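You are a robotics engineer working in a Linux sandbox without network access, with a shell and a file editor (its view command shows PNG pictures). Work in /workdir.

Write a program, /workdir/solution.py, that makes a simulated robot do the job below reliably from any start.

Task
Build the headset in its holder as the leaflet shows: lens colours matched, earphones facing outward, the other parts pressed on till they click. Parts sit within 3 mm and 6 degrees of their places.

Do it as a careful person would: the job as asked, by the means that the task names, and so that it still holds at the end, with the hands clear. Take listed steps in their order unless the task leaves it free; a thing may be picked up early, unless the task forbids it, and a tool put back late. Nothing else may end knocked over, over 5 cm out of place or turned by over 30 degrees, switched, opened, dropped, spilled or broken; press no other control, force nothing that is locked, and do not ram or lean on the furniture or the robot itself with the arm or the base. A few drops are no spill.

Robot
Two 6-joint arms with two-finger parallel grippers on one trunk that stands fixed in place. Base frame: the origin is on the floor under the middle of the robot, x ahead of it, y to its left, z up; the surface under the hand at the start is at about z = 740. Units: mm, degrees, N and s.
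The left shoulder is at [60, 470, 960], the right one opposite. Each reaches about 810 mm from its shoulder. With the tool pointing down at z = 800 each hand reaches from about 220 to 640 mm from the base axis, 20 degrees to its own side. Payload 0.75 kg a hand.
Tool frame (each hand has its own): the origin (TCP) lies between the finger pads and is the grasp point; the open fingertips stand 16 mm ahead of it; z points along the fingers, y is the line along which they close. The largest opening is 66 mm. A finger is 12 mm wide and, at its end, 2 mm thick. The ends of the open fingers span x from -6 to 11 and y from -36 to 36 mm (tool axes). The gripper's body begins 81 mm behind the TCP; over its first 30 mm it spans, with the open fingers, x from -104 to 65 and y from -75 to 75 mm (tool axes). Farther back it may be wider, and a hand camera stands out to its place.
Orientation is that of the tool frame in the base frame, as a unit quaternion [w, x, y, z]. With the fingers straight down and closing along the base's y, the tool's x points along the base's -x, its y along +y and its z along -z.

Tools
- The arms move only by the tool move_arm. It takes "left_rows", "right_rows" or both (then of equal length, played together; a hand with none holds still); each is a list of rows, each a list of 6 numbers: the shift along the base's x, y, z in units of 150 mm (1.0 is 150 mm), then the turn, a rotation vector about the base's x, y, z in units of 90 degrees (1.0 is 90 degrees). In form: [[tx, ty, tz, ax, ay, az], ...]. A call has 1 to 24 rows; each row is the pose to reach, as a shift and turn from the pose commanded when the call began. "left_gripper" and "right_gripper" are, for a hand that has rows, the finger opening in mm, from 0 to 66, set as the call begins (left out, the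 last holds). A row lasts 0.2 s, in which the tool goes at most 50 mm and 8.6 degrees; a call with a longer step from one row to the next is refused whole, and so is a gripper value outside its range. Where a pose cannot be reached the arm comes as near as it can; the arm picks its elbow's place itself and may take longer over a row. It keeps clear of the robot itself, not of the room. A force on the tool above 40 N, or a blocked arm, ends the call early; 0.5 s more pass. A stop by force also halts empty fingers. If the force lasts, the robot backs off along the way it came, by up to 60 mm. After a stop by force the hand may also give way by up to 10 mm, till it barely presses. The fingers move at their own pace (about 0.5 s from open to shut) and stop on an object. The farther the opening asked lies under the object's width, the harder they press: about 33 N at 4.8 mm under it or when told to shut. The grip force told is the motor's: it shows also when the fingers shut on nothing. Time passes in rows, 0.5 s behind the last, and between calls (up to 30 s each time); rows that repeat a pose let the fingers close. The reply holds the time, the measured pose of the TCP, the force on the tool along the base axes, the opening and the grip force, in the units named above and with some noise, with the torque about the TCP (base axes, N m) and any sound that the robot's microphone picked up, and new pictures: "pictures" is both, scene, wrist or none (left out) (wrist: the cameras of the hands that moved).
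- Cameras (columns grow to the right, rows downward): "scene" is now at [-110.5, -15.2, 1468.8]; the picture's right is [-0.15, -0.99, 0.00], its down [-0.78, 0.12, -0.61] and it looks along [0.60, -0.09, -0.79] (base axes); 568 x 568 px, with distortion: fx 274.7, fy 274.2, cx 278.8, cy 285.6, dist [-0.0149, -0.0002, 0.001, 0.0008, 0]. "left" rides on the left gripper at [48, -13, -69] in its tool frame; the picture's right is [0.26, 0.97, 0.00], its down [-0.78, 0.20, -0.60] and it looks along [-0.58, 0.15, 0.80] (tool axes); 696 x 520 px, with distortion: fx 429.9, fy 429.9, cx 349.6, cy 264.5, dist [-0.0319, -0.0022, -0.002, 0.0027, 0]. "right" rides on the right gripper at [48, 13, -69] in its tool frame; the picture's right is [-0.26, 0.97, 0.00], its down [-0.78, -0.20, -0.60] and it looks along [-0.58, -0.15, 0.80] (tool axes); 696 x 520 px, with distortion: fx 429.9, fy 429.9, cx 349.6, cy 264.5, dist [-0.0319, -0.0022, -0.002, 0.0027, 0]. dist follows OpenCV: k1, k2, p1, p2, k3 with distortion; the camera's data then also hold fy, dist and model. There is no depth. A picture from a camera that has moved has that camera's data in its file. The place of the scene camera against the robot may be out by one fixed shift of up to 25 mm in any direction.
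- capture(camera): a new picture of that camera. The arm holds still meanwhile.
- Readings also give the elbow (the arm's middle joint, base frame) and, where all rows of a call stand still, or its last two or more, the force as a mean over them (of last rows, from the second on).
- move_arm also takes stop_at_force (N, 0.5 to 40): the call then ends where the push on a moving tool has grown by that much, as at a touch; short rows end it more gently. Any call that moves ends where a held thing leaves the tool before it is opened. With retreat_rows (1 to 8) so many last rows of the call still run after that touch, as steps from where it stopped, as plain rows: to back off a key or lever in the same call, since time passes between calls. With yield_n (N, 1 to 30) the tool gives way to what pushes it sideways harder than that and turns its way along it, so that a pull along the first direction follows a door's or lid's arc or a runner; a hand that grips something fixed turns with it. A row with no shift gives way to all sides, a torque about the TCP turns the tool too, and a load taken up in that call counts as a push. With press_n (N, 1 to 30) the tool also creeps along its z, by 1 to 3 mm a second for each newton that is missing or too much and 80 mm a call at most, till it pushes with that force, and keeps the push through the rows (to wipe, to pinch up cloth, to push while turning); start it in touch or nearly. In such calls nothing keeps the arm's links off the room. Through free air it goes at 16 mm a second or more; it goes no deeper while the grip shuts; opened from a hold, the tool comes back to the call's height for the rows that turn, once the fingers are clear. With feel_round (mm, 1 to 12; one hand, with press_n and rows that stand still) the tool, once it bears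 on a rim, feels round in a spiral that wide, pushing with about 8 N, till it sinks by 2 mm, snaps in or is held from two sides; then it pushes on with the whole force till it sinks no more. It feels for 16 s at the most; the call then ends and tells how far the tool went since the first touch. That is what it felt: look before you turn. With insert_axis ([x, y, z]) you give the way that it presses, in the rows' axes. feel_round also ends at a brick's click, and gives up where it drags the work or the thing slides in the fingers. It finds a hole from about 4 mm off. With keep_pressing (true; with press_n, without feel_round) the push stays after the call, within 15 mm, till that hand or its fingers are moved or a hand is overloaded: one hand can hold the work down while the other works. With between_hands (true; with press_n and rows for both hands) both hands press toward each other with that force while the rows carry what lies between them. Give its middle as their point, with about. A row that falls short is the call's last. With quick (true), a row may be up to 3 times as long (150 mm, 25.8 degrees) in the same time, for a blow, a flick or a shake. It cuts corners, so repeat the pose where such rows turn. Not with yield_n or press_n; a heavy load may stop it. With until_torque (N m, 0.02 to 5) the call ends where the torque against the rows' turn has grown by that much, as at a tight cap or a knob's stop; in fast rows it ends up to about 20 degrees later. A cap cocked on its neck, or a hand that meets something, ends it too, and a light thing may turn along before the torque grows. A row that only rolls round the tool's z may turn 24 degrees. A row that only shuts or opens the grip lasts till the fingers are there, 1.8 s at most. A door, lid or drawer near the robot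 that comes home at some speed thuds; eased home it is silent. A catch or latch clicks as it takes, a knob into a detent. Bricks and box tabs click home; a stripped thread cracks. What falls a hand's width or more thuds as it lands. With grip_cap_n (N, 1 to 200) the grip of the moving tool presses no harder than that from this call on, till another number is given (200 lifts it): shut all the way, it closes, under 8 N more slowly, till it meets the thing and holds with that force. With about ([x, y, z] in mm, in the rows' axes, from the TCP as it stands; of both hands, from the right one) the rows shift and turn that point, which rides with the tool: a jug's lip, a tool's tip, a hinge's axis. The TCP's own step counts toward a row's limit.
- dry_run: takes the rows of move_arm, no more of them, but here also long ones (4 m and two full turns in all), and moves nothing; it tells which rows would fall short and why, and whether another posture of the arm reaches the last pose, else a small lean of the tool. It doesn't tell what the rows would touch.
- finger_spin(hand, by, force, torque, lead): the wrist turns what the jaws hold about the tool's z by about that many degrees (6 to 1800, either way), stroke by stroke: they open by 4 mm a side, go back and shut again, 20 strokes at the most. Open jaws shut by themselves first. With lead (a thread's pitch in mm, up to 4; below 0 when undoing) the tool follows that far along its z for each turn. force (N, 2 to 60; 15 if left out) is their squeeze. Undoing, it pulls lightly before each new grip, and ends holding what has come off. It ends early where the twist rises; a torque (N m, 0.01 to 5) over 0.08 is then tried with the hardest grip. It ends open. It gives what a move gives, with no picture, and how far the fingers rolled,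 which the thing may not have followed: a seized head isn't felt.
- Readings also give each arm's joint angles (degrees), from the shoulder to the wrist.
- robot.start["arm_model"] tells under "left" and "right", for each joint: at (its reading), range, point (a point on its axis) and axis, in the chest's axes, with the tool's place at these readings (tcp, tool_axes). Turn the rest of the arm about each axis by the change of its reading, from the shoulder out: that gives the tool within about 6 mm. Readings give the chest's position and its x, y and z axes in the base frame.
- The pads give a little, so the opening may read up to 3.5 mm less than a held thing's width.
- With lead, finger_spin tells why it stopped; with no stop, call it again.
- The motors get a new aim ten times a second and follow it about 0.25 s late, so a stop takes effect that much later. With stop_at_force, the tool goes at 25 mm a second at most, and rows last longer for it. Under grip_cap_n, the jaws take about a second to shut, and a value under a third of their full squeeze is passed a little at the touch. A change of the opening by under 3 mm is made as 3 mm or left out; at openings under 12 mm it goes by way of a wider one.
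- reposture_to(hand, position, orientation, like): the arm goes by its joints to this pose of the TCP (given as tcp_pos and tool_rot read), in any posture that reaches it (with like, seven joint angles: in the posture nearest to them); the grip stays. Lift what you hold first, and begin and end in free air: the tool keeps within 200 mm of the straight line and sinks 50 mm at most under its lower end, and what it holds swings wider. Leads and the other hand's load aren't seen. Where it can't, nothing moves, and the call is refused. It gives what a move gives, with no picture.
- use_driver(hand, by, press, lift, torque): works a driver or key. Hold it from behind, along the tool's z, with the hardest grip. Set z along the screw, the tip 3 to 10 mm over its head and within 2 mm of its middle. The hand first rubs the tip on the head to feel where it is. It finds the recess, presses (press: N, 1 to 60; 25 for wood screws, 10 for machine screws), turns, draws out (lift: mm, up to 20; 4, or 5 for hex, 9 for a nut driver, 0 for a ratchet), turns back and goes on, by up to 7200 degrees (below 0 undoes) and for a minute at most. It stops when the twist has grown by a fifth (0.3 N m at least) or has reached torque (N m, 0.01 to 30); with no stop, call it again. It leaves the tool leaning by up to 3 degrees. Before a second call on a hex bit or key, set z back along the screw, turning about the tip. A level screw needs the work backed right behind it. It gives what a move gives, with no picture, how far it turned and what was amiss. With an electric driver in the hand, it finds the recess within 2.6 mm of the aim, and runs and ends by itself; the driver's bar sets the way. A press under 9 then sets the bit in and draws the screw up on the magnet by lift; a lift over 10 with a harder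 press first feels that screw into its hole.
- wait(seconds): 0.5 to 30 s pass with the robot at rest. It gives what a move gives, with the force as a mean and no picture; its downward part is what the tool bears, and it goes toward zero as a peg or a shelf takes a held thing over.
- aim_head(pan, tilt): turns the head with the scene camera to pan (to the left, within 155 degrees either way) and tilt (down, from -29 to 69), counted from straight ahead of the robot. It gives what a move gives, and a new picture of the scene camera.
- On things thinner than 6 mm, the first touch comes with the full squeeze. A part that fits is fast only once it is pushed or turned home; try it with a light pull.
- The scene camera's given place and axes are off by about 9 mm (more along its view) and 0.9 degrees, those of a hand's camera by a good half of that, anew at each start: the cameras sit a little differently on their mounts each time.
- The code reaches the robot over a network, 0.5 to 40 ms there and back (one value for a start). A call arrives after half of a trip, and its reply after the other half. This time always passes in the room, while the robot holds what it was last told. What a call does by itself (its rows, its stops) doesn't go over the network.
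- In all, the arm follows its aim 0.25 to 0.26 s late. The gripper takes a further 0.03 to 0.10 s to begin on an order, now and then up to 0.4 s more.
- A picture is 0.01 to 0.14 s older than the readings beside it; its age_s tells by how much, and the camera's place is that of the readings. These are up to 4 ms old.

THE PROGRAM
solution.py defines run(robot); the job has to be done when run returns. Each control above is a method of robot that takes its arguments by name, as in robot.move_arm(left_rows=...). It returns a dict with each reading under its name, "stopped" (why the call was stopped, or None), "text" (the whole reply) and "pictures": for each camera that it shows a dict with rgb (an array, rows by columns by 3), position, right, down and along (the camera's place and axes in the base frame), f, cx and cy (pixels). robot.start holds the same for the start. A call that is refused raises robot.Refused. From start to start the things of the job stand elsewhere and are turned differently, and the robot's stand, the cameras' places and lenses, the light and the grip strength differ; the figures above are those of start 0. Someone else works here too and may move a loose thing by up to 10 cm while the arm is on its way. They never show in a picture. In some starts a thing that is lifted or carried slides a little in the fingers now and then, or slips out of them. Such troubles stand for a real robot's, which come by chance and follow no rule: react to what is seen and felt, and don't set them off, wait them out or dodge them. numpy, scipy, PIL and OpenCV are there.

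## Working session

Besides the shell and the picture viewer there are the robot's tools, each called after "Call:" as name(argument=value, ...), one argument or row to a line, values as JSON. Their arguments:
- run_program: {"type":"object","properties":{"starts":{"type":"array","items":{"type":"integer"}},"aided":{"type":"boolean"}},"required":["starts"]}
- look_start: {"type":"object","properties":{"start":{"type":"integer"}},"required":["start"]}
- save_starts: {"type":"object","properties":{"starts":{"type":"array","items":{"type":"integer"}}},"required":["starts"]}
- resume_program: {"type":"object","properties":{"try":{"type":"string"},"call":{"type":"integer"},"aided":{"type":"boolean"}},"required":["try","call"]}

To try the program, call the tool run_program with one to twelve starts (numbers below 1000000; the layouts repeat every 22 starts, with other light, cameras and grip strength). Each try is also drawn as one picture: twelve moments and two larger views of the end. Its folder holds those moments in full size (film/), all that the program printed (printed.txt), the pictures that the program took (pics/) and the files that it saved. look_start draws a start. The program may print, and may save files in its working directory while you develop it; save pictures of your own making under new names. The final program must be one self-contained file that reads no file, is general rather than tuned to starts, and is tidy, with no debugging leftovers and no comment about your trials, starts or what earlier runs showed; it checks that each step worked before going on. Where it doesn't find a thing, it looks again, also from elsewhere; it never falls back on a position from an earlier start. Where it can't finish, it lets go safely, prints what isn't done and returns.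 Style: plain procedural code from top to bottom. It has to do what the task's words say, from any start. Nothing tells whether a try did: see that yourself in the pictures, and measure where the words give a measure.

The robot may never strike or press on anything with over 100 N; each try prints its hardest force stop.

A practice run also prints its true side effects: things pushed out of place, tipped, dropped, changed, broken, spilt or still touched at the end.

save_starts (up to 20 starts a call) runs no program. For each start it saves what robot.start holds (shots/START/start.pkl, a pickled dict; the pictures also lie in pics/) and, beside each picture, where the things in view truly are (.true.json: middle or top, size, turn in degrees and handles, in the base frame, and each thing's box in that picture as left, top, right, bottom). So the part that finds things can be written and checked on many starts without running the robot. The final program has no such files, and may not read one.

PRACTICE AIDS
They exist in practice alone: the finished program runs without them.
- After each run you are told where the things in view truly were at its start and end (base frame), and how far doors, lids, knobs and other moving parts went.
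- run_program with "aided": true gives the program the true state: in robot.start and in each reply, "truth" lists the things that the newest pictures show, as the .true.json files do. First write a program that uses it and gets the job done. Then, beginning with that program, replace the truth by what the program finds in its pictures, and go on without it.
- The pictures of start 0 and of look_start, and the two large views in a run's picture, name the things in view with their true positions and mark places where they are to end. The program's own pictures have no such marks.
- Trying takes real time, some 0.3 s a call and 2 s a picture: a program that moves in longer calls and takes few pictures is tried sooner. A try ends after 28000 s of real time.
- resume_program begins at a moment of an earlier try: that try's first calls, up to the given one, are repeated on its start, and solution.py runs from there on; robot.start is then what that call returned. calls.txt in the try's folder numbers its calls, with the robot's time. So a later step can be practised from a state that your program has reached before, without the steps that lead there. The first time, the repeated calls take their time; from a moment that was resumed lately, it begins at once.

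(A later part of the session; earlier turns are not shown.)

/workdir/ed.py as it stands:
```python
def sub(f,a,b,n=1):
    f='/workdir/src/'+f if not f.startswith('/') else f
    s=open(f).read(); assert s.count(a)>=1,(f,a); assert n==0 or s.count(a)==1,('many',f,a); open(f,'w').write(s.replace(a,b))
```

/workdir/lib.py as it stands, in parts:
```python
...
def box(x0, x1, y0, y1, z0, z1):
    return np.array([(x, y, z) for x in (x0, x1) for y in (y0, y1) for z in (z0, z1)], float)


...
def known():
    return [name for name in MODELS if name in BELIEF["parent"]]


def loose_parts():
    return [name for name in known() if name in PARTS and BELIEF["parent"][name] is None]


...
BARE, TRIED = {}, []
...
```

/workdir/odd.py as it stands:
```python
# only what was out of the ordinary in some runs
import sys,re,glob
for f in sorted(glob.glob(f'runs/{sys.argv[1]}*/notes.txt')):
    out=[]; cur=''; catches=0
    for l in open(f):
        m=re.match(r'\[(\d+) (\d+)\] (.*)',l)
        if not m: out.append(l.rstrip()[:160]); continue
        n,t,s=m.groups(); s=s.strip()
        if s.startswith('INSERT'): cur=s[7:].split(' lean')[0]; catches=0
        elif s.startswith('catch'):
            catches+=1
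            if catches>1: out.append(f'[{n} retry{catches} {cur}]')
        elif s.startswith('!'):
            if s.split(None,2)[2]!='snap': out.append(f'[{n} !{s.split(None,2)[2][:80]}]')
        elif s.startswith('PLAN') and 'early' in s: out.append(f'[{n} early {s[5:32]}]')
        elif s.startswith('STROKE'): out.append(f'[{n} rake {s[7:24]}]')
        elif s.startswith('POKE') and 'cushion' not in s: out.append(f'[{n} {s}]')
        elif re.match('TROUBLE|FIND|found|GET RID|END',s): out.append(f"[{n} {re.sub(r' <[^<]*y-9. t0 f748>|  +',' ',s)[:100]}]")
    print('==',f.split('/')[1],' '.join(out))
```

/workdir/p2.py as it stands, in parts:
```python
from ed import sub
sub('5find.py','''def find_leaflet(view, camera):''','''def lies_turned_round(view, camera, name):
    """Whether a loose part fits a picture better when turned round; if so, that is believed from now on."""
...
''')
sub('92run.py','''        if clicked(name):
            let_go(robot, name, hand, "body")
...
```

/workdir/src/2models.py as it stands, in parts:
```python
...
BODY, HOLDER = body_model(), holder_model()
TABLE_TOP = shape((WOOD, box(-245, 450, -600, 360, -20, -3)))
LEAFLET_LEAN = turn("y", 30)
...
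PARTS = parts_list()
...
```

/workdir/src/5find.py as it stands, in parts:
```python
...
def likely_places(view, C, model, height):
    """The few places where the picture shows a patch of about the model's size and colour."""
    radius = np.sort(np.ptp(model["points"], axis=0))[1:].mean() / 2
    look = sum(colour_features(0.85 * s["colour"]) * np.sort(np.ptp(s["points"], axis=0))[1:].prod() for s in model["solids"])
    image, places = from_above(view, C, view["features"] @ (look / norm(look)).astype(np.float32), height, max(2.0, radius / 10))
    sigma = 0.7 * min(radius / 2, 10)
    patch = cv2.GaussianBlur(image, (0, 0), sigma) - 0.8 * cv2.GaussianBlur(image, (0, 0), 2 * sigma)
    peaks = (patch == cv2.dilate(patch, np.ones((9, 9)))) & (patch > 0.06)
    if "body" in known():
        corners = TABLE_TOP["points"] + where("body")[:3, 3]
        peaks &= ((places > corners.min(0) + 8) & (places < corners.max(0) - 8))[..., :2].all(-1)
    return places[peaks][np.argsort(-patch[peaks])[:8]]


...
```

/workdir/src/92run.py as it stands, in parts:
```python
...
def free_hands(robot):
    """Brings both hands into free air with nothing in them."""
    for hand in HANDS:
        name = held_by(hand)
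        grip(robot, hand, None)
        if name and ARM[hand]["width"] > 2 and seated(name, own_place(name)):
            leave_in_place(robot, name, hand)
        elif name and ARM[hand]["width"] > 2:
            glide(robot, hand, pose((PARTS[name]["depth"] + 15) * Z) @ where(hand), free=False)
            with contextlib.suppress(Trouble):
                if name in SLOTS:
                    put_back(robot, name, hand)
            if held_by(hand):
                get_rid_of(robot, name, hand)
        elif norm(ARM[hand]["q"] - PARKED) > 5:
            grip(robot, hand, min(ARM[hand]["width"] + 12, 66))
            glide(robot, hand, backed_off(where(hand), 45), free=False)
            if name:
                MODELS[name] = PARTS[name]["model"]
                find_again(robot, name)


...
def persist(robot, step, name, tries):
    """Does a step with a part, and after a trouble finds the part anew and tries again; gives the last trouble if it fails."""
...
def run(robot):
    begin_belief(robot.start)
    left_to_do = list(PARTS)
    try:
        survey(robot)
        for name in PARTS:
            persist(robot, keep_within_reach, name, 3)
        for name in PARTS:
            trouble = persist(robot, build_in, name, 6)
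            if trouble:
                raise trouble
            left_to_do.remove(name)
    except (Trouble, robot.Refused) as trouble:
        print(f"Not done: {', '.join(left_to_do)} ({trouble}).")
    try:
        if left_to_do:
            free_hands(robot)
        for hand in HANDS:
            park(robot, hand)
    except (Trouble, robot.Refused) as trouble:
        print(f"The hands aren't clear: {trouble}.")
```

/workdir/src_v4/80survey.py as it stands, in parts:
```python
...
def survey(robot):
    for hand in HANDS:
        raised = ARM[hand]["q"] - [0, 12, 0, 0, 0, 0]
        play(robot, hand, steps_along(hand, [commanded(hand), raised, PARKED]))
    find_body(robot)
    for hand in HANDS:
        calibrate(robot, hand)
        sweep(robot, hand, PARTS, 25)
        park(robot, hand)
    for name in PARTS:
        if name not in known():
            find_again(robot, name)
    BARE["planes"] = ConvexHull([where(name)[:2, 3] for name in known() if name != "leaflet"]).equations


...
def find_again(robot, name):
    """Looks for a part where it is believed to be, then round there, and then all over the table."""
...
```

View /workdir/v/a.png

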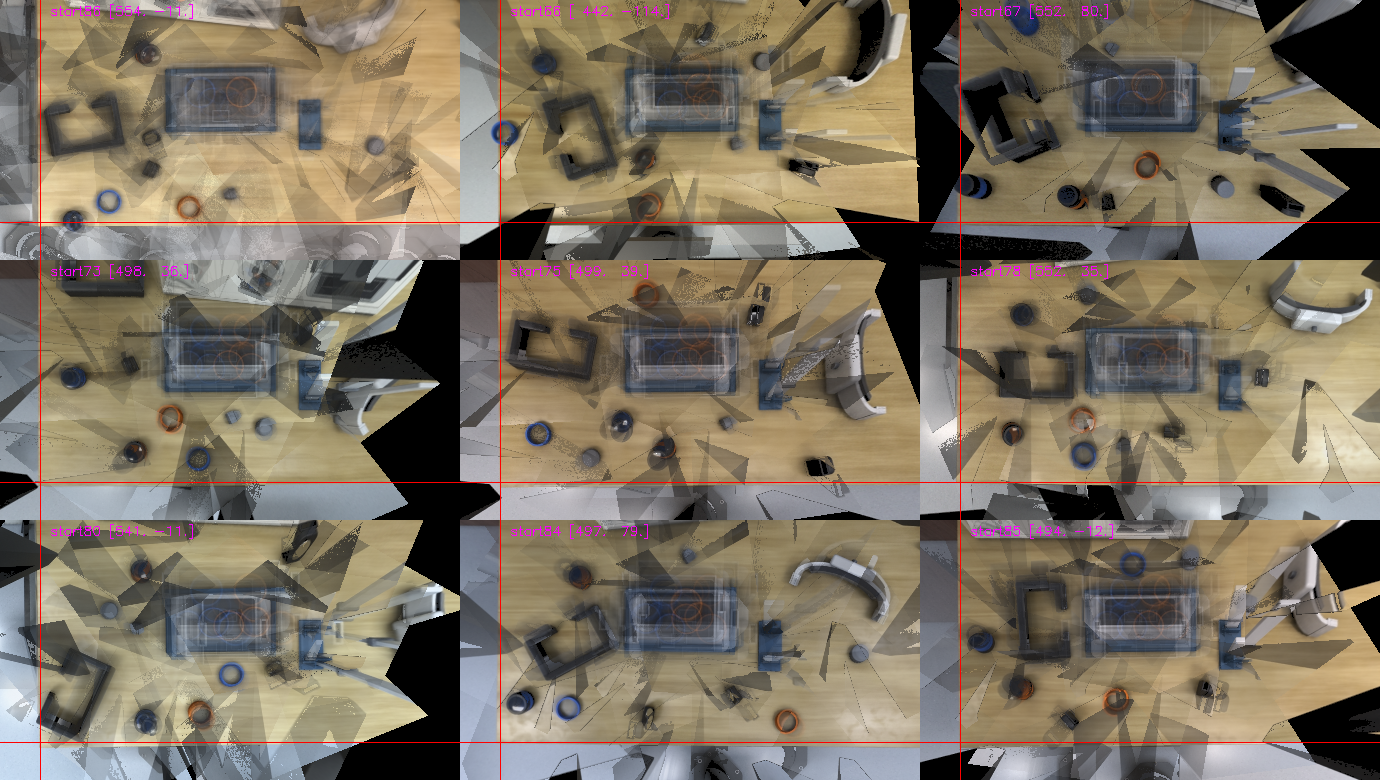

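```bash
cd /workdir; cat > p3.py <<'E'
from ed import sub
sub('2models.py','box(-245, 450, -600, 360, -20, -3)','box(-252, 450, -600, 362, -20, -3)')
sub('5find.py','((places > corners.min(0) + 8) & (places < corners.max(0) - 8))','((places > corners.min(0) - 4) & (places < corners.max(0) + 4))')
sub('80survey.py','''        if name not in known():
            find_again(robot, name)
    BARE''','''        with contextlib.suppress(Trouble):
            if name not in known():
                find_again(robot, name)
    BARE''')
sub('92run.py','''        for name in PARTS:
            persist(robot, keep_within_reach, name, 3)''','''        for name in loose_parts():
            persist(robot, keep_within_reach, name, 3)''')
E
python3 p3.py; python3 build.py dbg.py;  OMP_NUM_THREADS=1 python3 t_miss.py 022_start86 "blue lens barrel" "[308,281,753]"; grep -l "left the tool" runs/*/notes.txt; for f in $(grep -l "left the tool" runs/01*/notes.txt runs/020_start6[035]/notes.txt); do echo $f; grep -v "] obs" $f | grep -B5 -A6 "left the tool" | cut -c1-190 | head -24; done; cat t_spot.py t_spot2.py
```

```text
20 l dist 341 place#0 8 guesses [0.54] fit 0.79 colour False ov 0.53
51 r dist 654 place#1 310 guesses []
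62 l dist 447 place#0 9 guesses [0.76] fit 0.82 colour True ov 0.76
64 l dist 343 place#0 10 guesses [0.55] fit 0.79 colour True ov 0.55
82 l dist 312 place#1 11 guesses [0.59] fit 0.81 colour True ov 0.60
89 r dist 716 place#0 15 guesses [0.68] fit 0.51 colour True ov 0.67
100 l dist 320 place#0 8 guesses [0.52] fit 0.68 colour False ov 0.51
runs/018_start2/notes.txt
runs/020_start64/notes.txt
runs/018_start2/notes.txt
[415 669] MARK build head band
[415 669] PLAN head band 3.02 right 168 body [  0.   0. 160.] 
[415 669] TAKE head band right 168 lean 7
[428 685]  grip 0.64 29.1 [ 527. -436.  799.] <532,-426,798 y98 t83 f770> 
[428 685] INSERT head band right lean 90 [  58.   32.  104. -108.   70.   54.]
[429 688]   ! move_arm  stopped in row 9 (right hand): the held thing left the tool; the commanded pose is now the measured one
[429 688] TROUBLE the right arm stopped: stopped in row 9 (right hand): the held thing left the tool; the commanded pose is now the measured one
[431 690] FIND head band [ 511. -357.  949.] <525,-437,761 y133 t83 f732> <498,-116,777 y-90 t0 f748>
[433 691]  found [ 520. -447.  760.] <525,-437,761 y133 t83 f732> <498,-116,777 y-90 t0 f748> tilt 82
[433 691] FIND head band [ 520. -447.  760.] <525,-437,761 y133 t83 f732> <498,-116,777 y-90 t0 f748>
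[435 694]  found [ 520. -447.  760.] <525,-437,761 y133 t83 f732> <498,-116,777 y-90 t0 f748> tilt 82
[435 694] MARK build head band
[435 694] PLAN head band 3.02 right 120 body [  0.   0. 160.] 
# detection on recorded survey pictures: all loose parts forgotten (mode 0), or only the one looked for (mode 1, any way up)
from dv import *
import sys
mode=int(sys.argv[1]); rows=[]
for run in sys.argv[3:]:
    L,view=load_run(run); end=[e for e in L if e[0]=='mark'][0]
    TR=truths(L,end[1]); b=[t for t in TR if t['name']=='headset body'][0]
    final=end[3][0]
    for e in [e for e in L if e[0]=='observe' and e[1]<=end[1] and e[2]!='scene camera' and len(e[3])>1]:
        n=e[1]; v=view(n,e[2])
        if mode: restore((final,e[4][1])); observe(v,e[2],in_sight())
        else: restore(e[4]); observe(v,e[2],e[3])
        base=copy.deepcopy(BELIEF); off=where('body')[:3,3]-[*b['centre'][:2],740]
        for name in PARTS:
            if 'strap arm' in name or name=='right earphone' or mode and name not in SMALL: continue
            BELIEF.update(copy.deepcopy(base))
            for m in (loose_parts() if not mode else [name]): forget(m)
            if mode or name=='nose guard': survey_picture(v,e[2])
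            t0=time.time(); F=[f for f in identify(v,e[2],name,rests(name)[:None if mode else 1]) if f[0]>0]; dt=time.time()-t0
            ts=[np.array(t['centre'])+off for t in TR if t['name'] in name]
            if mode and 'ear' in name and 'right earphone' in known(): ts=[c for c in ts if norm(c-middle('right earphone',where('right earphone')))>20]
            vis=False
            for c in ts:
                q=apply(inv(where(e[2])),c); p=project(v,q)
                if q[2]>0 and (p>25).all() and (p<v['size']-25).all():
                    _,scene,up=scene_of(e[2]); vis|=cast(v,scene,up,p[None])[0][0]>q[2]-15
            for k,(sc,T) in enumerate(F or [(0,None)]):
                d=min([norm((c-middle(name,T))[:2]) for c in ts]+[999]) if T is not None else -1
                on='' if T is None else ','.join(t['name'] for t in TR if norm((np.array(t['centre'])+off-middle(name,T))[:2])<22)
                rows.append((run,n,name,vis and k==0,sc,d,dt,None if T is None else (middle(name,T)-where('body')[:3,3]).round(),None if T is None else f"{int(np.degrees(np.arccos(min(1,T[2,2]))))}({on})"))
pickle.dump(rows,open(sys.argv[2],'wb'))
import pickle,sys,numpy as np
rows=sum((pickle.load(open(f,'rb')) for f in sys.argv[1:]),[])
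for name in dict.fromkeys(r[2] for r in rows):
    R=[r for r in rows if r[2]==name]; good=[r[4] for r in R if 0<=r[5]<15]; bad=sorted([r for r in R if r[5]>=15],key=lambda r:-r[4])
    print(f"{name:19s} visible {sum(r[3] for r in R):3d} hit {len(good):3d} q {np.percentile(good,[10,25,50]).round(2)} t {np.mean([r[6] for r in R]):.2f} false {len(bad)}",*[f"{r[4]:.2f}@{r[0][9:]}:{r[1]}{r[7][:2]}t{r[8]}" for r in bad[:4]])
print('start8 nose',[(r[1],round(r[4],2),round(r[5])) for r in rows if r[0]=='019_start8' and r[2]=='nose guard' and r[3]])
```

Call:
run_program(
  starts=[90,92,93,95,96,98,99,101,104,105,108,109],
  aided=true,
)

```text
start 90: the program ran to its end; ended at 764 s after 464 calls; force stops 0; side effects: none; picture: runs/023_start90/film.png
truly, at the start (base frame, mm): earphone middle [448.0, -373.0, 758.0], turned 10.0 degrees; earphone middle [337.0, -417.0, 758.0], turned -110.0 degrees; nose guard middle [394.0, -74.0, 747.0], turned -19.0 degrees; blue lens barrel middle [364.0, -5.0, 753.0], turned -45.0 degrees; orange lens barrel middle [290.0, 25.0, 753.0], turned -110.0 degrees; blue lens ring middle [381.0, -135.0, 745.0], turned -68.0 degrees; orange lens ring middle [293.0, -44.0, 745.0], turned -86.0 degrees; face cushion middle [595.0, 156.0, 759.0], turned 32.0 degrees; strap arm middle [417.0, -293.0, 808.0], turned 0.0 degrees; strap arm middle [477.0, -293.0, 808.0], turned 0.0 degrees; head band middle [534.0, -424.0, 761.0], turned 98.0 degrees; strap dial middle [311.0, -270.0, 747.0], turned 61.0 degrees; headset body middle [497.0, -115.0, 777.0], turned -90.0 degrees
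truly, at the end (base frame, mm): earphone middle [496.0, -208.0, 856.0], turned -89.0 degrees; earphone middle [496.0, -23.0, 856.0], turned 90.0 degrees; nose guard middle [462.0, -116.0, 800.0], turned 89.0 degrees; blue lens barrel middle [499.0, -84.0, 801.0], turned -58.0 degrees; orange lens barrel middle [499.0, -148.0, 801.0], turned -139.0 degrees; blue lens ring middle [499.0, -84.0, 814.0], turned -126.0 degrees; orange lens ring middle [499.0, -148.0, 814.0], turned -27.0 degrees; face cushion middle [496.0, -116.0, 807.0], turned -90.0 degrees; strap arm middle [496.0, -29.0, 852.0], turned -90.0 degrees; strap arm middle [496.0, -203.0, 852.0], turned 91.0 degrees; head band middle [496.0, -116.0, 943.0], turned 90.0 degrees; strap dial middle [496.0, -116.0, 985.0], turned 151.0 degrees; short divider middle [557.0, -680.0, 766.0], turned -90.0 degrees; short divider middle [597.0, -680.0, 766.0], turned -90.0 degrees

start 92: the program ran to its end; ended at 969 s after 593 calls; force stops 0; side effects: none; picture: runs/023_start92/film.png
truly, at the start (base frame, mm): earphone middle [459.0, -203.0, 758.0], turned -137.0 degrees; earphone middle [479.0, 60.0, 758.0], turned 92.0 degrees; nose guard middle [575.0, -241.0, 747.0], turned 4.0 degrees; blue lens barrel middle [500.0, 329.0, 753.0], turned 164.0 degrees; orange lens barrel middle [406.0, 184.0, 753.0], turned 154.0 degrees; blue lens ring middle [396.0, -156.0, 745.0], turned 179.0 degrees; orange lens ring middle [398.0, 107.0, 745.0], turned -27.0 degrees; face cushion middle [624.0, 271.0, 759.0], turned -114.0 degrees; strap arm middle [517.0, -143.0, 808.0], turned 0.0 degrees; strap arm middle [577.0, -143.0, 808.0], turned 0.0 degrees; head band middle [740.0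, -205.0, 761.0], turned 124.0 degrees; strap dial middle [622.0, -100.0, 747.0], turned 129.0 degrees; headset body middle [597.0, 35.0, 777.0], turned -90.0 degrees
truly, at the end (base frame, mm): earphone middle [596.0, 128.0, 856.0], turned 90.0 degrees; earphone middle [596.0, -57.0, 856.0], turned -90.0 degrees; nose guard middle [562.0, 36.0, 800.0], turned 90.0 degrees; blue lens barrel middle [599.0, 68.0, 801.0], turned 72.0 degrees; orange lens barrel middle [599.0, 4.0, 801.0], turned 94.0 degrees; blue lens ring middle [599.0, 68.0, 814.0], turned -165.0 degrees; orange lens ring middle [599.0, 4.0, 814.0], turned -115.0 degrees; face cushion middle [596.0, 36.0, 807.0], turned -90.0 degrees; strap arm middle [596.0, 123.0, 852.0], turned -90.0 degrees; strap arm middle [596.0, -51.0, 852.0], turned -90.0 degrees; head band middle [596.0, 36.0, 943.0], turned 90.0 degrees; strap dial middle [596.0, 36.0, 985.0], turned -157.0 degrees; short divider middle [657.0, -530.0, 766.0], turned -90.0 degrees

start 93: the program ran to its end; ended at 735 s after 454 calls; force stops 0; side effects: none; picture: runs/023_start93/film.png
truly, at the start (base frame, mm): earphone middle [375.0, -43.0, 758.0], turned 154.0 degrees; earphone middle [367.0, -173.0, 758.0], turned -44.0 degrees; nose guard middle [307.0, -122.0, 747.0], turned -11.0 degrees; blue lens barrel middle [370.0, 371.0, 753.0], turned -30.0 degrees; orange lens barrel middle [347.0, 32.0, 753.0], turned -158.0 degrees; blue lens ring middle [291.0, 147.0, 745.0], turned 145.0 degrees; orange lens ring middle [381.0, 109.0, 745.0], turned -156.0 degrees; face cushion middle [416.0, 259.0, 759.0], turned 169.0 degrees; strap arm middle [417.0, -143.0, 808.0], turned 0.0 degrees;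 strap arm middle [477.0, -143.0, 808.0], turned 0.0 degrees; head band middle [567.0, -194.0, 761.0], turned -92.0 degrees; strap dial middle [300.0, -193.0, 747.0], turned -138.0 degrees; headset body middle [497.0, 35.0, 777.0], turned -90.0 degrees
truly, at the end (base frame, mm): earphone middle [496.0, -59.0, 856.0], turned -90.0 degrees; earphone middle [496.0, 127.0, 856.0], turned 92.0 degrees; nose guard middle [462.0, 34.0, 800.0], turned -89.0 degrees; blue lens barrel middle [499.0, 66.0, 801.0], turned 104.0 degrees; orange lens barrel middle [499.0, 2.0, 801.0], turned 172.0 degrees; blue lens ring middle [499.0, 66.0, 814.0], turned -20.0 degrees; orange lens ring middle [499.0, 2.0, 814.0], turned 114.0 degrees; face cushion middle [496.0, 34.0, 807.0], turned -90.0 degrees; strap arm middle [496.0, 121.0, 852.0], turned 92.0 degrees; strap arm middle [496.0, -53.0, 852.0], turned -90.0 degrees; head band middle [496.0, 34.0, 943.0], turned 90.0 degrees; strap dial middle [496.0, 34.0, 985.0], turned 164.0 degrees; short divider middle [557.0, -530.0, 766.0], turned -90.0 degrees; short divider middle [597.0, -530.0, 766.0], turned -90.0 degrees; long divider middle [637.0, -530.0, 766.0], turned -90.0 degrees

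start 95: the program ran to its end; ended at 831 s after 529 calls; force stops 0; side effects: none; picture: runs/023_start95/film.png
truly, at the start (base frame, mm): earphone middle [487.0, 213.0, 758.0], turned 115.0 degrees; earphone middle [545.0, -126.0, 758.0], turned -57.0 degrees; nose guard middle [384.0, 11.0, 747.0], turned 24.0 degrees; blue lens barrel middle [463.0, 322.0, 753.0], turned -82.0 degrees; orange lens barrel middle [316.0, 203.0, 753.0], turned -82.0 degrees; blue lens ring middle [299.0, 78.0, 745.0], turned 178.0 degrees; orange lens ring middle [383.0, 133.0, 745.0], turned -100.0 degrees; face cushion middle [670.0, 261.0, 759.0], turned 89.0 degrees; strap arm middle [417.0, -143.0, 808.0], turned 0.0 degrees; strap arm middle [477.0, -143.0, 808.0], turned 0.0 degrees; head band middle [443.0, -255.0, 761.0], turned 128.0 degrees; strap dial middle [364.0, -51.0, 747.0], turned -88.0 degrees; headset body middle [497.0, 35.0, 777.0], turned -90.0 degrees; leaflet middle [701.0, -71.0, 873.0], turned -96.0 degrees
truly, at the end (base frame, mm): earphone middle [497.0, -58.0, 856.0], turned -89.0 degrees; earphone middle [496.0, 127.0, 856.0], turned 92.0 degrees; nose guard middle [462.0, 34.0, 800.0], turned -90.0 degrees; blue lens barrel middle [499.0, 66.0, 801.0], turned -22.0 degrees; orange lens barrel middle [499.0, 2.0, 801.0], turned 20.0 degrees; blue lens ring middle [499.0, 66.0, 814.0], turned 14.0 degrees; orange lens ring middle [499.0, 2.0, 814.0], turned -142.0 degrees; face cushion middle [496.0, 34.0, 807.0], turned -90.0 degrees; strap arm middle [496.0, 121.0, 852.0], turned 92.0 degrees; strap arm middle [496.0, -53.0, 852.0], turned -89.0 degrees; head band middle [496.0, 34.0, 943.0], turned 90.0 degrees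; strap dial middle [496.0, 34.0, 985.0], turned -103.0 degrees; short divider middle [557.0, -530.0, 766.0], turned -90.0 degrees; short divider middle [597.0, -530.0, 766.0], turned -90.0 degrees; long divider middle [637.0, -530.0, 766.0], turned -90.0 degrees

start 96: the program ran to its end; ended at 741 s after 465 calls; force stops 0; side effects: none; picture: runs/023_start96/film.png
truly, at the start (base frame, mm): earphone middle [349.0, -229.0, 758.0], turned -9.0 degrees; earphone middle [409.0, -308.0, 758.0], turned 124.0 degrees; nose guard middle [387.0, -143.0, 749.0], turned 97.0 degrees; blue lens barrel middle [350.0, 351.0, 753.0], turned -160.0 degrees; orange lens barrel middle [358.0, 147.0, 753.0], turned -57.0 degrees; blue lens ring middle [371.0, 46.0, 745.0], turned -147.0 degrees; orange lens ring middle [284.0, -76.0, 745.0], turned 127.0 degrees; face cushion middle [493.0, 306.0, 759.0], turned 180.0 degrees; strap arm middle [417.0, -143.0, 808.0], turned 0.0 degrees; strap arm middle [477.0, -143.0, 808.0], turned 0.0 degrees; head band middle [639.0, -187.0, 761.0], turned -9.0 degrees; strap dial middle [548.0, 192.0, 747.0], turned -105.0 degrees; headset body middle [497.0, 35.0, 777.0], turned -90.0 degrees
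truly, at the end (base frame, mm): earphone middle [496.0, -57.0, 856.0], turned -91.0 degrees; earphone middle [495.0, 128.0, 856.0], turned 91.0 degrees; nose guard middle [462.0, 35.0, 800.0], turned 90.0 degrees; blue lens barrel middle [499.0, 67.0, 801.0], turned -41.0 degrees; orange lens barrel middle [499.0, 3.0, 801.0], turned 4.0 degrees; blue lens ring middle [499.0, 67.0, 814.0], turned -177.0 degrees; orange lens ring middle [499.0, 3.0, 814.0], turned 157.0 degrees; face cushion middle [496.0, 35.0, 807.0], turned -90.0 degrees; strap arm middle [496.0, 122.0, 852.0], turned 91.0 degrees; strap arm middle [496.0, -52.0, 852.0], turned -91.0 degrees; head band middle [496.0, 35.0, 943.0], turned 90.0 degrees; strap dial middle [496.0, 35.0, 985.0], turned -43.0 degrees; short divider middle [557.0, -530.0, 766.0], turned -90.0 degrees; short divider middle [597.0, -530.0, 766.0], turned -90.0 degrees; long divider middle [637.0, -530.0, 766.0], turned -90.0 degrees

start 98: the program ran to its end; ended at 797 s after 475 calls; force stops 0; side effects: none; picture: runs/023_start98/film.png
truly, at the start (base frame, mm): earphone middle [458.0, 27.0, 758.0], turned -21.0 degrees; earphone middle [327.0, -302.0, 758.0], turned -73.0 degrees; nose guard middle [272.0, 119.0, 747.0], turned 102.0 degrees; blue lens barrel middle [396.0, 172.0, 753.0], turned 23.0 degrees; orange lens barrel middle [580.0, 46.0, 753.0], turned 39.0 degrees; blue lens ring middle [367.0, -176.0, 745.0], turned 99.0 degrees; orange lens ring middle [338.0, 43.0, 745.0], turned -105.0 degrees; face cushion middle [538.0, 157.0, 759.0], turned 169.0 degrees; strap arm middle [417.0, -293.0, 808.0], turned 0.0 degrees; strap arm middle [477.0, -293.0, 808.0], turned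 0.0 degrees; head band middle [660.0, -370.0, 761.0], turned -23.0 degrees; strap dial middle [474.0, -375.0, 747.0], turned -58.0 degrees; headset body middle [497.0, -115.0, 777.0], turned -90.0 degrees; leaflet middle [756.0, -50.0, 873.0], turned -91.0 degrees
truly, at the end (base frame, mm): earphone middle [496.0, -23.0, 856.0], turned 90.0 degrees; earphone middle [497.0, -208.0, 856.0], turned -90.0 degrees; nose guard middle [463.0, -116.0, 800.0], turned 90.0 degrees; blue lens barrel middle [500.0, -84.0, 801.0], turned 86.0 degrees; orange lens barrel middle [500.0, -148.0, 801.0], turned -157.0 degrees; blue lens ring middle [500.0, -84.0, 814.0], turned 160.0 degrees; orange lens ring middle [500.0, -148.0, 814.0], turned -135.0 degrees; face cushion middle [497.0, -116.0, 807.0], turned -90.0 degrees; strap arm middle [497.0, -29.0, 852.0], turned -90.0 degrees; strap arm middle [497.0, -203.0, 852.0], turned 90.0 degrees; head band middle [497.0, -116.0, 943.0], turned 90.0 degrees; strap dial middle [497.0, -116.0, 985.0], turned -74.0 degrees; short divider middle [557.0, -680.0, 766.0], turned -90.0 degrees; short divider middle [597.0, -680.0, 766.0], turned -90.0 degrees

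start 99: the program ran to its end; ended at 764 s after 482 calls; force stops 0; side effects: none; picture: runs/023_start99/film.png
truly, at the start (base frame, mm): earphone middle [395.0, -248.0, 758.0], turned 98.0 degrees; earphone middle [518.0, -380.0, 758.0], turned -38.0 degrees; nose guard middle [596.0, -279.0, 747.0], turned 130.0 degrees; blue lens barrel middle [413.0, 196.0, 753.0], turned 50.0 degrees; orange lens barrel middle [421.0, -167.0, 753.0], turned -112.0 degrees; blue lens ring middle [348.0, 99.0, 745.0], turned -122.0 degrees; orange lens ring middle [359.0, -78.0, 745.0], turned 168.0 degrees; face cushion middle [573.0, 112.0, 759.0], turned 59.0 degrees; strap arm middle [467.0, -293.0, 808.0], turned 0.0 degrees; strap arm middle [527.0, -293.0, 808.0], turned 0.0 degrees; head band middle [663.0, -464.0, 761.0], turned -110.0 degrees; strap dial middle [435.0, 87.0, 747.0], turned -115.0 degrees; headset body middle [547.0, -115.0, 777.0], turned -90.0 degrees
truly, at the end (base frame, mm): earphone middle [546.0, -23.0, 856.0], turned 89.0 degrees; earphone middle [547.0, -208.0, 856.0], turned -89.0 degrees; nose guard middle [512.0, -116.0, 800.0], turned 90.0 degrees; blue lens barrel middle [549.0, -84.0, 801.0], turned -71.0 degrees; orange lens barrel middle [549.0, -148.0, 801.0], turned -51.0 degrees; blue lens ring middle [549.0, -84.0, 814.0], turned -105.0 degrees; orange lens ring middle [549.0, -148.0, 814.0], turned 155.0 degrees; face cushion middle [546.0, -116.0, 807.0], turned -90.0 degrees; strap arm middle [546.0, -203.0, 852.0], turned 90.0 degrees; head band middle [546.0, -116.0, 943.0], turned 90.0 degrees; strap dial middle [546.0, -116.0, 985.0], turned -145.0 degrees

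start 101: the program ran to its end; ended at 911 s after 573 calls; force stops 2, the hardest at 41 N; side effects: none; picture: runs/023_start101/film.png
truly, at the start (base frame, mm): earphone middle [321.0, -53.0, 758.0], turned 103.0 degrees; earphone middle [575.0, -210.0, 758.0], turned -119.0 degrees; nose guard middle [330.0, -159.0, 747.0], turned 105.0 degrees; blue lens barrel middle [437.0, 99.0, 753.0], turned 157.0 degrees; orange lens barrel middle [435.0, 210.0, 753.0], turned 14.0 degrees; blue lens ring middle [396.0, -150.0, 745.0], turned 97.0 degrees; orange lens ring middle [331.0, 51.0, 745.0], turned -74.0 degrees; face cushion middle [585.0, 179.0, 759.0], turned -87.0 degrees; strap arm middle [417.0, -243.0, 808.0], turned 0.0 degrees; strap arm middle [477.0, -243.0, 808.0], turned 0.0 degrees; head band middle [597.0, -348.0, 761.0], turned -124.0 degrees; strap dial middle [294.0, -235.0, 747.0], turned -25.0 degrees; headset body middle [497.0, -65.0, 777.0], turned -90.0 degrees
truly, at the end (base frame, mm): earphone middle [497.0, -158.0, 856.0], turned -90.0 degrees; earphone middle [496.0, 27.0, 856.0], turned 90.0 degrees; nose guard middle [462.0, -66.0, 800.0], turned 90.0 degrees; blue lens barrel middle [499.0, -34.0, 801.0], turned -125.0 degrees; orange lens barrel middle [499.0, -98.0, 801.0], turned 59.0 degrees; blue lens ring middle [499.0, -34.0, 814.0], turned 157.0 degrees; orange lens ring middle [499.0, -98.0, 814.0], turned -148.0 degrees; face cushion middle [496.0, -66.0, 807.0], turned -90.0 degrees; strap arm middle [496.0, 21.0, 852.0], turned 90.0 degrees; strap arm middle [496.0, -153.0, 852.0], turned -90.0 degrees; head band middle [496.0, -66.0, 943.0], turned 90.0 degrees; strap dial middle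 [496.0, -66.0, 985.0], turned 174.0 degrees; short divider middle [557.0, -630.0, 766.0], turned -90.0 degrees; short divider middle [597.0, -630.0, 766.0], turned -90.0 degrees; long divider middle [637.0, -630.0, 766.0], turned -90.0 degrees

start 104: the program ran to its end; ended at 774 s after 478 calls; force stops 0; side effects: none; picture: runs/023_start104/film.png
truly, at the start (base frame, mm): earphone middle [579.0, -123.0, 758.0], turned -19.0 degrees; earphone middle [373.0, -76.0, 758.0], turned -158.0 degrees; nose guard middle [316.0, -255.0, 747.0], turned -28.0 degrees; blue lens barrel middle [614.0, 164.0, 753.0], turned 38.0 degrees; orange lens barrel middle [308.0, 280.0, 753.0], turned 3.0 degrees; blue lens ring middle [323.0, 179.0, 745.0], turned 24.0 degrees; orange lens ring middle [315.0, 21.0, 745.0], turned 11.0 degrees; face cushion middle [510.0, 269.0, 759.0], turned 176.0 degrees; strap arm middle [417.0, -143.0, 808.0], turned 0.0 degrees; strap arm middle [477.0, -143.0, 808.0], turned 0.0 degrees; head band middle [460.0, -306.0, 761.0], turned 29.0 degrees; strap dial middle [532.0, 181.0, 747.0], turned 88.0 degrees; headset body middle [497.0, 35.0, 777.0], turned -90.0 degrees
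truly, at the end (base frame, mm): earphone middle [498.0, 127.0, 856.0], turned 91.0 degrees; earphone middle [497.0, -58.0, 856.0], turned -91.0 degrees; nose guard middle [463.0, 35.0, 800.0], turned 89.0 degrees; blue lens barrel middle [500.0, 67.0, 801.0], turned 69.0 degrees; orange lens barrel middle [500.0, 3.0, 801.0], turned 125.0 degrees; blue lens ring middle [500.0, 67.0, 814.0], turned -118.0 degrees; orange lens ring middle [500.0, 3.0, 814.0], turned 62.0 degrees; face cushion middle [497.0, 35.0, 807.0], turned -90.0 degrees; strap arm middle [497.0, 122.0, 852.0], turned 91.0 degrees; strap arm middle [497.0, -52.0, 852.0], turned -91.0 degrees; head band middle [497.0, 35.0, 943.0], turned 90.0 degrees; strap dial middle [497.0, 35.0, 985.0], turned 121.0 degrees; short divider middle [557.0, -530.0, 766.0], turned -90.0 degrees; short divider middle [597.0, -530.0, 766.0], turned -90.0 degrees; long divider middle [637.0, -530.0, 766.0], turned -90.0 degrees

start 105: the program ran to its end; ended at 812 s after 501 calls; force stops 1, the hardest at 40 N; side effects: none; picture: runs/023_start105/film.png
truly, at the start (base frame, mm): earphone middle [354.0, -325.0, 758.0], turned -119.0 degrees; earphone middle [329.0, -55.0, 758.0], turned -149.0 degrees; nose guard middle [418.0, 246.0, 747.0], turned -111.0 degrees; blue lens barrel middle [349.0, 197.0, 753.0], turned 7.0 degrees; orange lens barrel middle [399.0, 131.0, 753.0], turned 177.0 degrees; blue lens ring middle [332.0, -256.0, 745.0], turned -26.0 degrees; orange lens ring middle [388.0, -142.0, 745.0], turned 2.0 degrees; face cushion middle [585.0, 142.0, 759.0], turned 12.0 degrees; strap arm middle [417.0, -243.0, 808.0], turned 0.0 degrees; strap arm middle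 [477.0, -243.0, 808.0], turned 0.0 degrees; head band middle [715.0, -361.0, 761.0], turned 160.0 degrees; strap dial middle [303.0, 130.0, 747.0], turned 172.0 degrees; headset body middle [497.0, -65.0, 777.0], turned -90.0 degrees; short divider middle [557.0, -630.0, 766.0], turned -90.0 degrees; short divider middle [597.0, -630.0, 766.0], turned -90.0 degrees
truly, at the end (base frame, mm): earphone middle [496.0, -159.0, 856.0], turned -89.0 degrees; earphone middle [496.0, 27.0, 856.0], turned 90.0 degrees; nose guard middle [462.0, -66.0, 800.0], turned 90.0 degrees; blue lens barrel middle [499.0, -34.0, 801.0], turned 66.0 degrees; orange lens barrel middle [499.0, -98.0, 801.0], turned 101.0 degrees; blue lens ring middle [499.0, -34.0, 814.0], turned 92.0 degrees; orange lens ring middle [499.0, -98.0, 814.0], turned 61.0 degrees; face cushion middle [496.0, -66.0, 807.0], turned -90.0 degrees; strap arm middle [496.0, 21.0, 852.0], turned 90.0 degrees; strap arm middle [496.0, -153.0, 852.0], turned -89.0 degrees; head band middle [496.0, -66.0, 943.0], turned 90.0 degrees; strap dial middle [496.0, -66.0, 985.0], turned 141.0 degrees; short divider middle [557.0, -630.0, 766.0], turned -90.0 degrees; short divider middle [597.0, -630.0, 766.0], turned -90.0 degrees

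start 108: the program ran to its end; ended at 920 s after 514 calls; force stops 0; side effects: none; picture: runs/023_start108/film.png
truly, at the start (base frame, mm): earphone middle [410.0, 125.0, 758.0], turned -117.0 degrees; earphone middle [473.0, 124.0, 758.0], turned 22.0 degrees; nose guard middle [358.0, -32.0, 747.0], turned -165.0 degrees; blue lens barrel middle [308.0, 281.0, 753.0], turned 120.0 degrees; orange lens barrel middle [641.0, 135.0, 753.0], turned 105.0 degrees; blue lens ring middle [345.0, 209.0, 745.0], turned 179.0 degrees; orange lens ring middle [333.0, 50.0, 745.0], turned 103.0 degrees; face cushion middle [495.0, 257.0, 759.0], turned 100.0 degrees; strap arm middle [467.0, -193.0, 808.0], turned 0.0 degrees; strap arm middle [527.0, -193.0, 808.0], turned 0.0 degrees; head band middle [682.0, -281.0, 761.0], turned -73.0 degrees; strap dial middle [452.0, -324.0, 747.0], turned 161.0 degrees; headset body middle [547.0, -15.0, 777.0], turned -90.0 degrees
truly, at the end (base frame, mm): earphone middle [548.0, -108.0, 856.0], turned -90.0 degrees; earphone middle [546.0, 77.0, 856.0], turned 90.0 degrees; nose guard middle [513.0, -16.0, 800.0], turned 91.0 degrees; blue lens barrel middle [549.0, 16.0, 801.0], turned -60.0 degrees; orange lens barrel middle [550.0, -48.0, 801.0], turned 107.0 degrees; blue lens ring middle [549.0, 16.0, 814.0], turned -121.0 degrees; orange lens ring middle [550.0, -48.0, 814.0], turned 134.0 degrees; face cushion middle [547.0, -16.0, 807.0], turned -90.0 degrees; strap arm middle [546.0, 71.0, 852.0], turned -90.0 degrees; strap arm middle [547.0, -103.0, 852.0], turned -90.0 degrees; head band middle [547.0, -16.0, 943.0], turned 90.0 degrees; strap dial middle [547.0, -16.0, 985.0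], turned 70.0 degrees; short divider middle [607.0, -580.0, 766.0], turned -90.0 degrees; short divider middle [647.0, -580.0, 766.0], turned -90.0 degrees

start 109: the program ran to its end; ended at 731 s after 433 calls; force stops 0; side effects: none; picture: runs/023_start109/film.png
truly, at the start (base frame, mm): earphone middle [311.0, 116.0, 758.0], turned -162.0 degrees; earphone middle [305.0, -70.0, 758.0], turned 139.0 degrees; nose guard middle [340.0, 262.0, 747.0], turned -175.0 degrees; blue lens barrel middle [331.0, 202.0, 753.0], turned -158.0 degrees; orange lens barrel middle [276.0, 26.0, 753.0], turned -130.0 degrees; blue lens ring middle [384.0, -112.0, 745.0], turned 118.0 degrees; orange lens ring middle [372.0, -26.0, 745.0], turned -23.0 degrees; face cushion middle [478.0, 170.0, 759.0], turned -154.0 degrees; strap arm middle [417.0, -243.0, 808.0], turned 0.0 degrees; strap arm middle [477.0, -243.0, 808.0], turned 0.0 degrees; head band middle [606.0, -253.0, 761.0], turned 90.0 degrees; strap dial middle [516.0, -405.0, 747.0], turned 135.0 degrees; headset body middle [497.0, -65.0, 777.0], turned -90.0 degrees
truly, at the end (base frame, mm): earphone middle [496.0, -158.0, 856.0], turned -90.0 degrees; earphone middle [496.0, 27.0, 856.0], turned 91.0 degrees; nose guard middle [462.0, -66.0, 800.0], turned 90.0 degrees; blue lens barrel middle [499.0, -34.0, 801.0], turned 126.0 degrees; orange lens barrel middle [499.0, -98.0, 801.0], turned 126.0 degrees; blue lens ring middle [499.0, -34.0, 814.0], turned 165.0 degrees; orange lens ring middle [499.0, -98.0, 814.0], turned -33.0 degrees; face cushion middle [496.0, -66.0, 807.0], turned -90.0 degrees; strap arm middle [496.0, 21.0, 852.0], turned 91.0 degrees;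 strap arm middle [496.0, -153.0, 852.0], turned -90.0 degrees; head band middle [496.0, -66.0, 943.0], turned 90.0 degrees; strap dial middle [496.0, -66.0, 985.0], turned 135.0 degrees; short divider middle [557.0, -630.0, 766.0], turned -90.0 degrees; short divider middle [597.0, -630.0, 766.0], turned -90.0 degrees
```

```bash
cd /workdir; python3 odd.py 023
```

```text
== 023_start101 [55 early left earphone 5.04 right 10] [101 !stopped in row 2 (right hand): the force on the tool passed its limit at 41 N (t] [101 TROUBLE the right arm stopped: stopped in row 2 (right hand): the force on the tool passed its limit] [105 FIND nose guard [ 320. -119. 747.] <323,-118,747 y0 t90 f740> ] [109 found [ 320. -120. 747.] <323,-118,747 y0 t90 f740>  tilt 89] [162 retry2 nose guard right] [179 !stopped in row 7 (right hand): the force on the tool passed its limit at 41 N (t] [179 TROUBLE the right arm stopped: stopped in row 7 (right hand): the force on the tool passed its limit] [184 FIND nose guard [460. -68. 800.] <464,-66,801 y90 t0 f789> ] [188 found [460. -68. 801.] <464,-66,801 y90 t0 f789>  tilt 2] [188 POKE nose guard] [499 TROUBLE the fingers missed the head band] [503 FIND head band [ 592. -352. 760.] <600,-349,761 y-124 t83 f732> ] [507 found [ 596. -352. 760.] <600,-349,761 y-124 t83 f732> tilt 82] [573 END {'clicks': 10, 'pops': 0}]
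== 023_start104 [41 early left earphone 4.6 right 80 ] [478 END {'clicks': 10, 'pops': 0}]
== 023_start105 [102 !stopped in row 10 (left hand): the force on the tool passed its limit at 40 N (t] [102 TROUBLE the left arm stopped: stopped in row 10 (left hand): the force on the tool passed its limit ] [104 GET RID blue lens barrel] [112 FIND blue lens barrel [380. -1. 753.] <385,0,753 y49 t0 f740> ] [117 found [381. -1. 753.] <385,0,753 y49 t0 f740>  tilt 0] [246 TROUBLE the face cushion isn't where it was] [250 FIND face cushion [559. 107. 759.] <585,142,759 y12 t0 f740> ] [254 found [582. 141. 758.] <585,142,759 y12 t0 f740>  tilt 0] [501 END {'clicks': 10, 'pops': 0}]
== 023_start108 [39 rake head band (np.flo] [73 FIND head band [ 600. -309. 760.] <633,-297,761 y-69 t83 f732> ] [77 found [ 642. -294. 761.] <633,-297,761 y-69 t83 f732> tilt 82] [470 POKE head band] [514 END {'clicks': 10, 'pops': 0}]
== 023_start109 [433 END {'clicks': 10, 'pops': 0}]
== 023_start90 [446 retry2 strap dial right] [464 END {'clicks': 10, 'pops': 0}]
== 023_start92 [89 POKE nose guard] [267 TROUBLE the left strap arm isn't where it was] [271 FIND left strap arm [ 516. -142. 808.] <517,-143,808 y0 t0 f744> ] [275 found [ 516. -142. 809.] <517,-143,808 y0 t0 f744>  tilt 0] [278 TROUBLE the left strap arm isn't where it was] [282 FIND left strap arm [ 516. -142. 809.] <517,-143,808 y0 t0 f744> ] [286 found [ 516. -142. 809.] <517,-143,808 y0 t0 f744>  tilt 0] [289 TROUBLE the left strap arm isn't where it was] [293 FIND left strap arm [ 516. -142. 809.] <517,-143,808 y0 t0 f744> ] [297 found [ 516. -142. 809.] <517,-143,808 y0 t0 f744>  tilt 0] [380 TROUBLE the left earphone isn't where it was] [384 FIND left earphone [ 457. -202. 758.] <447,-125,758 y-143 t0 f740> ] [388 found [ 445. -123.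 758.] <447,-125,758 y-143 t0 f740>  tilt 0] [593 END {'clicks': 10, 'pops': 0}]
== 023_start93 [272 retry2 left strap arm left] [454 END {'clicks': 10, 'pops': 0}]
== 023_start95 [143 TROUBLE the orange lens barrel isn't where it was] [147 FIND orange lens barrel [316. 203. 753.] <347,252,753 y-85 t0 f740> ] [153 found [347. 252. 753.] <347,252,753 y-85 t0 f740>  tilt 0] [529 END {'clicks': 10, 'pops': 0}]
== 023_start96 [465 END {'clicks': 10, 'pops': 0}]
== 023_start98 [57 FIND nose guard [352. -61. 752.] <346,-65,752 y-16 t0 f740> ] [62 found [352. -62. 752.] <346,-65,752 y-16 t0 f740>  tilt 0] [475 END {'clicks': 10, 'pops': 0}]
== 023_start99 [482 END {'clicks': 10, 'pops': 0}]
```

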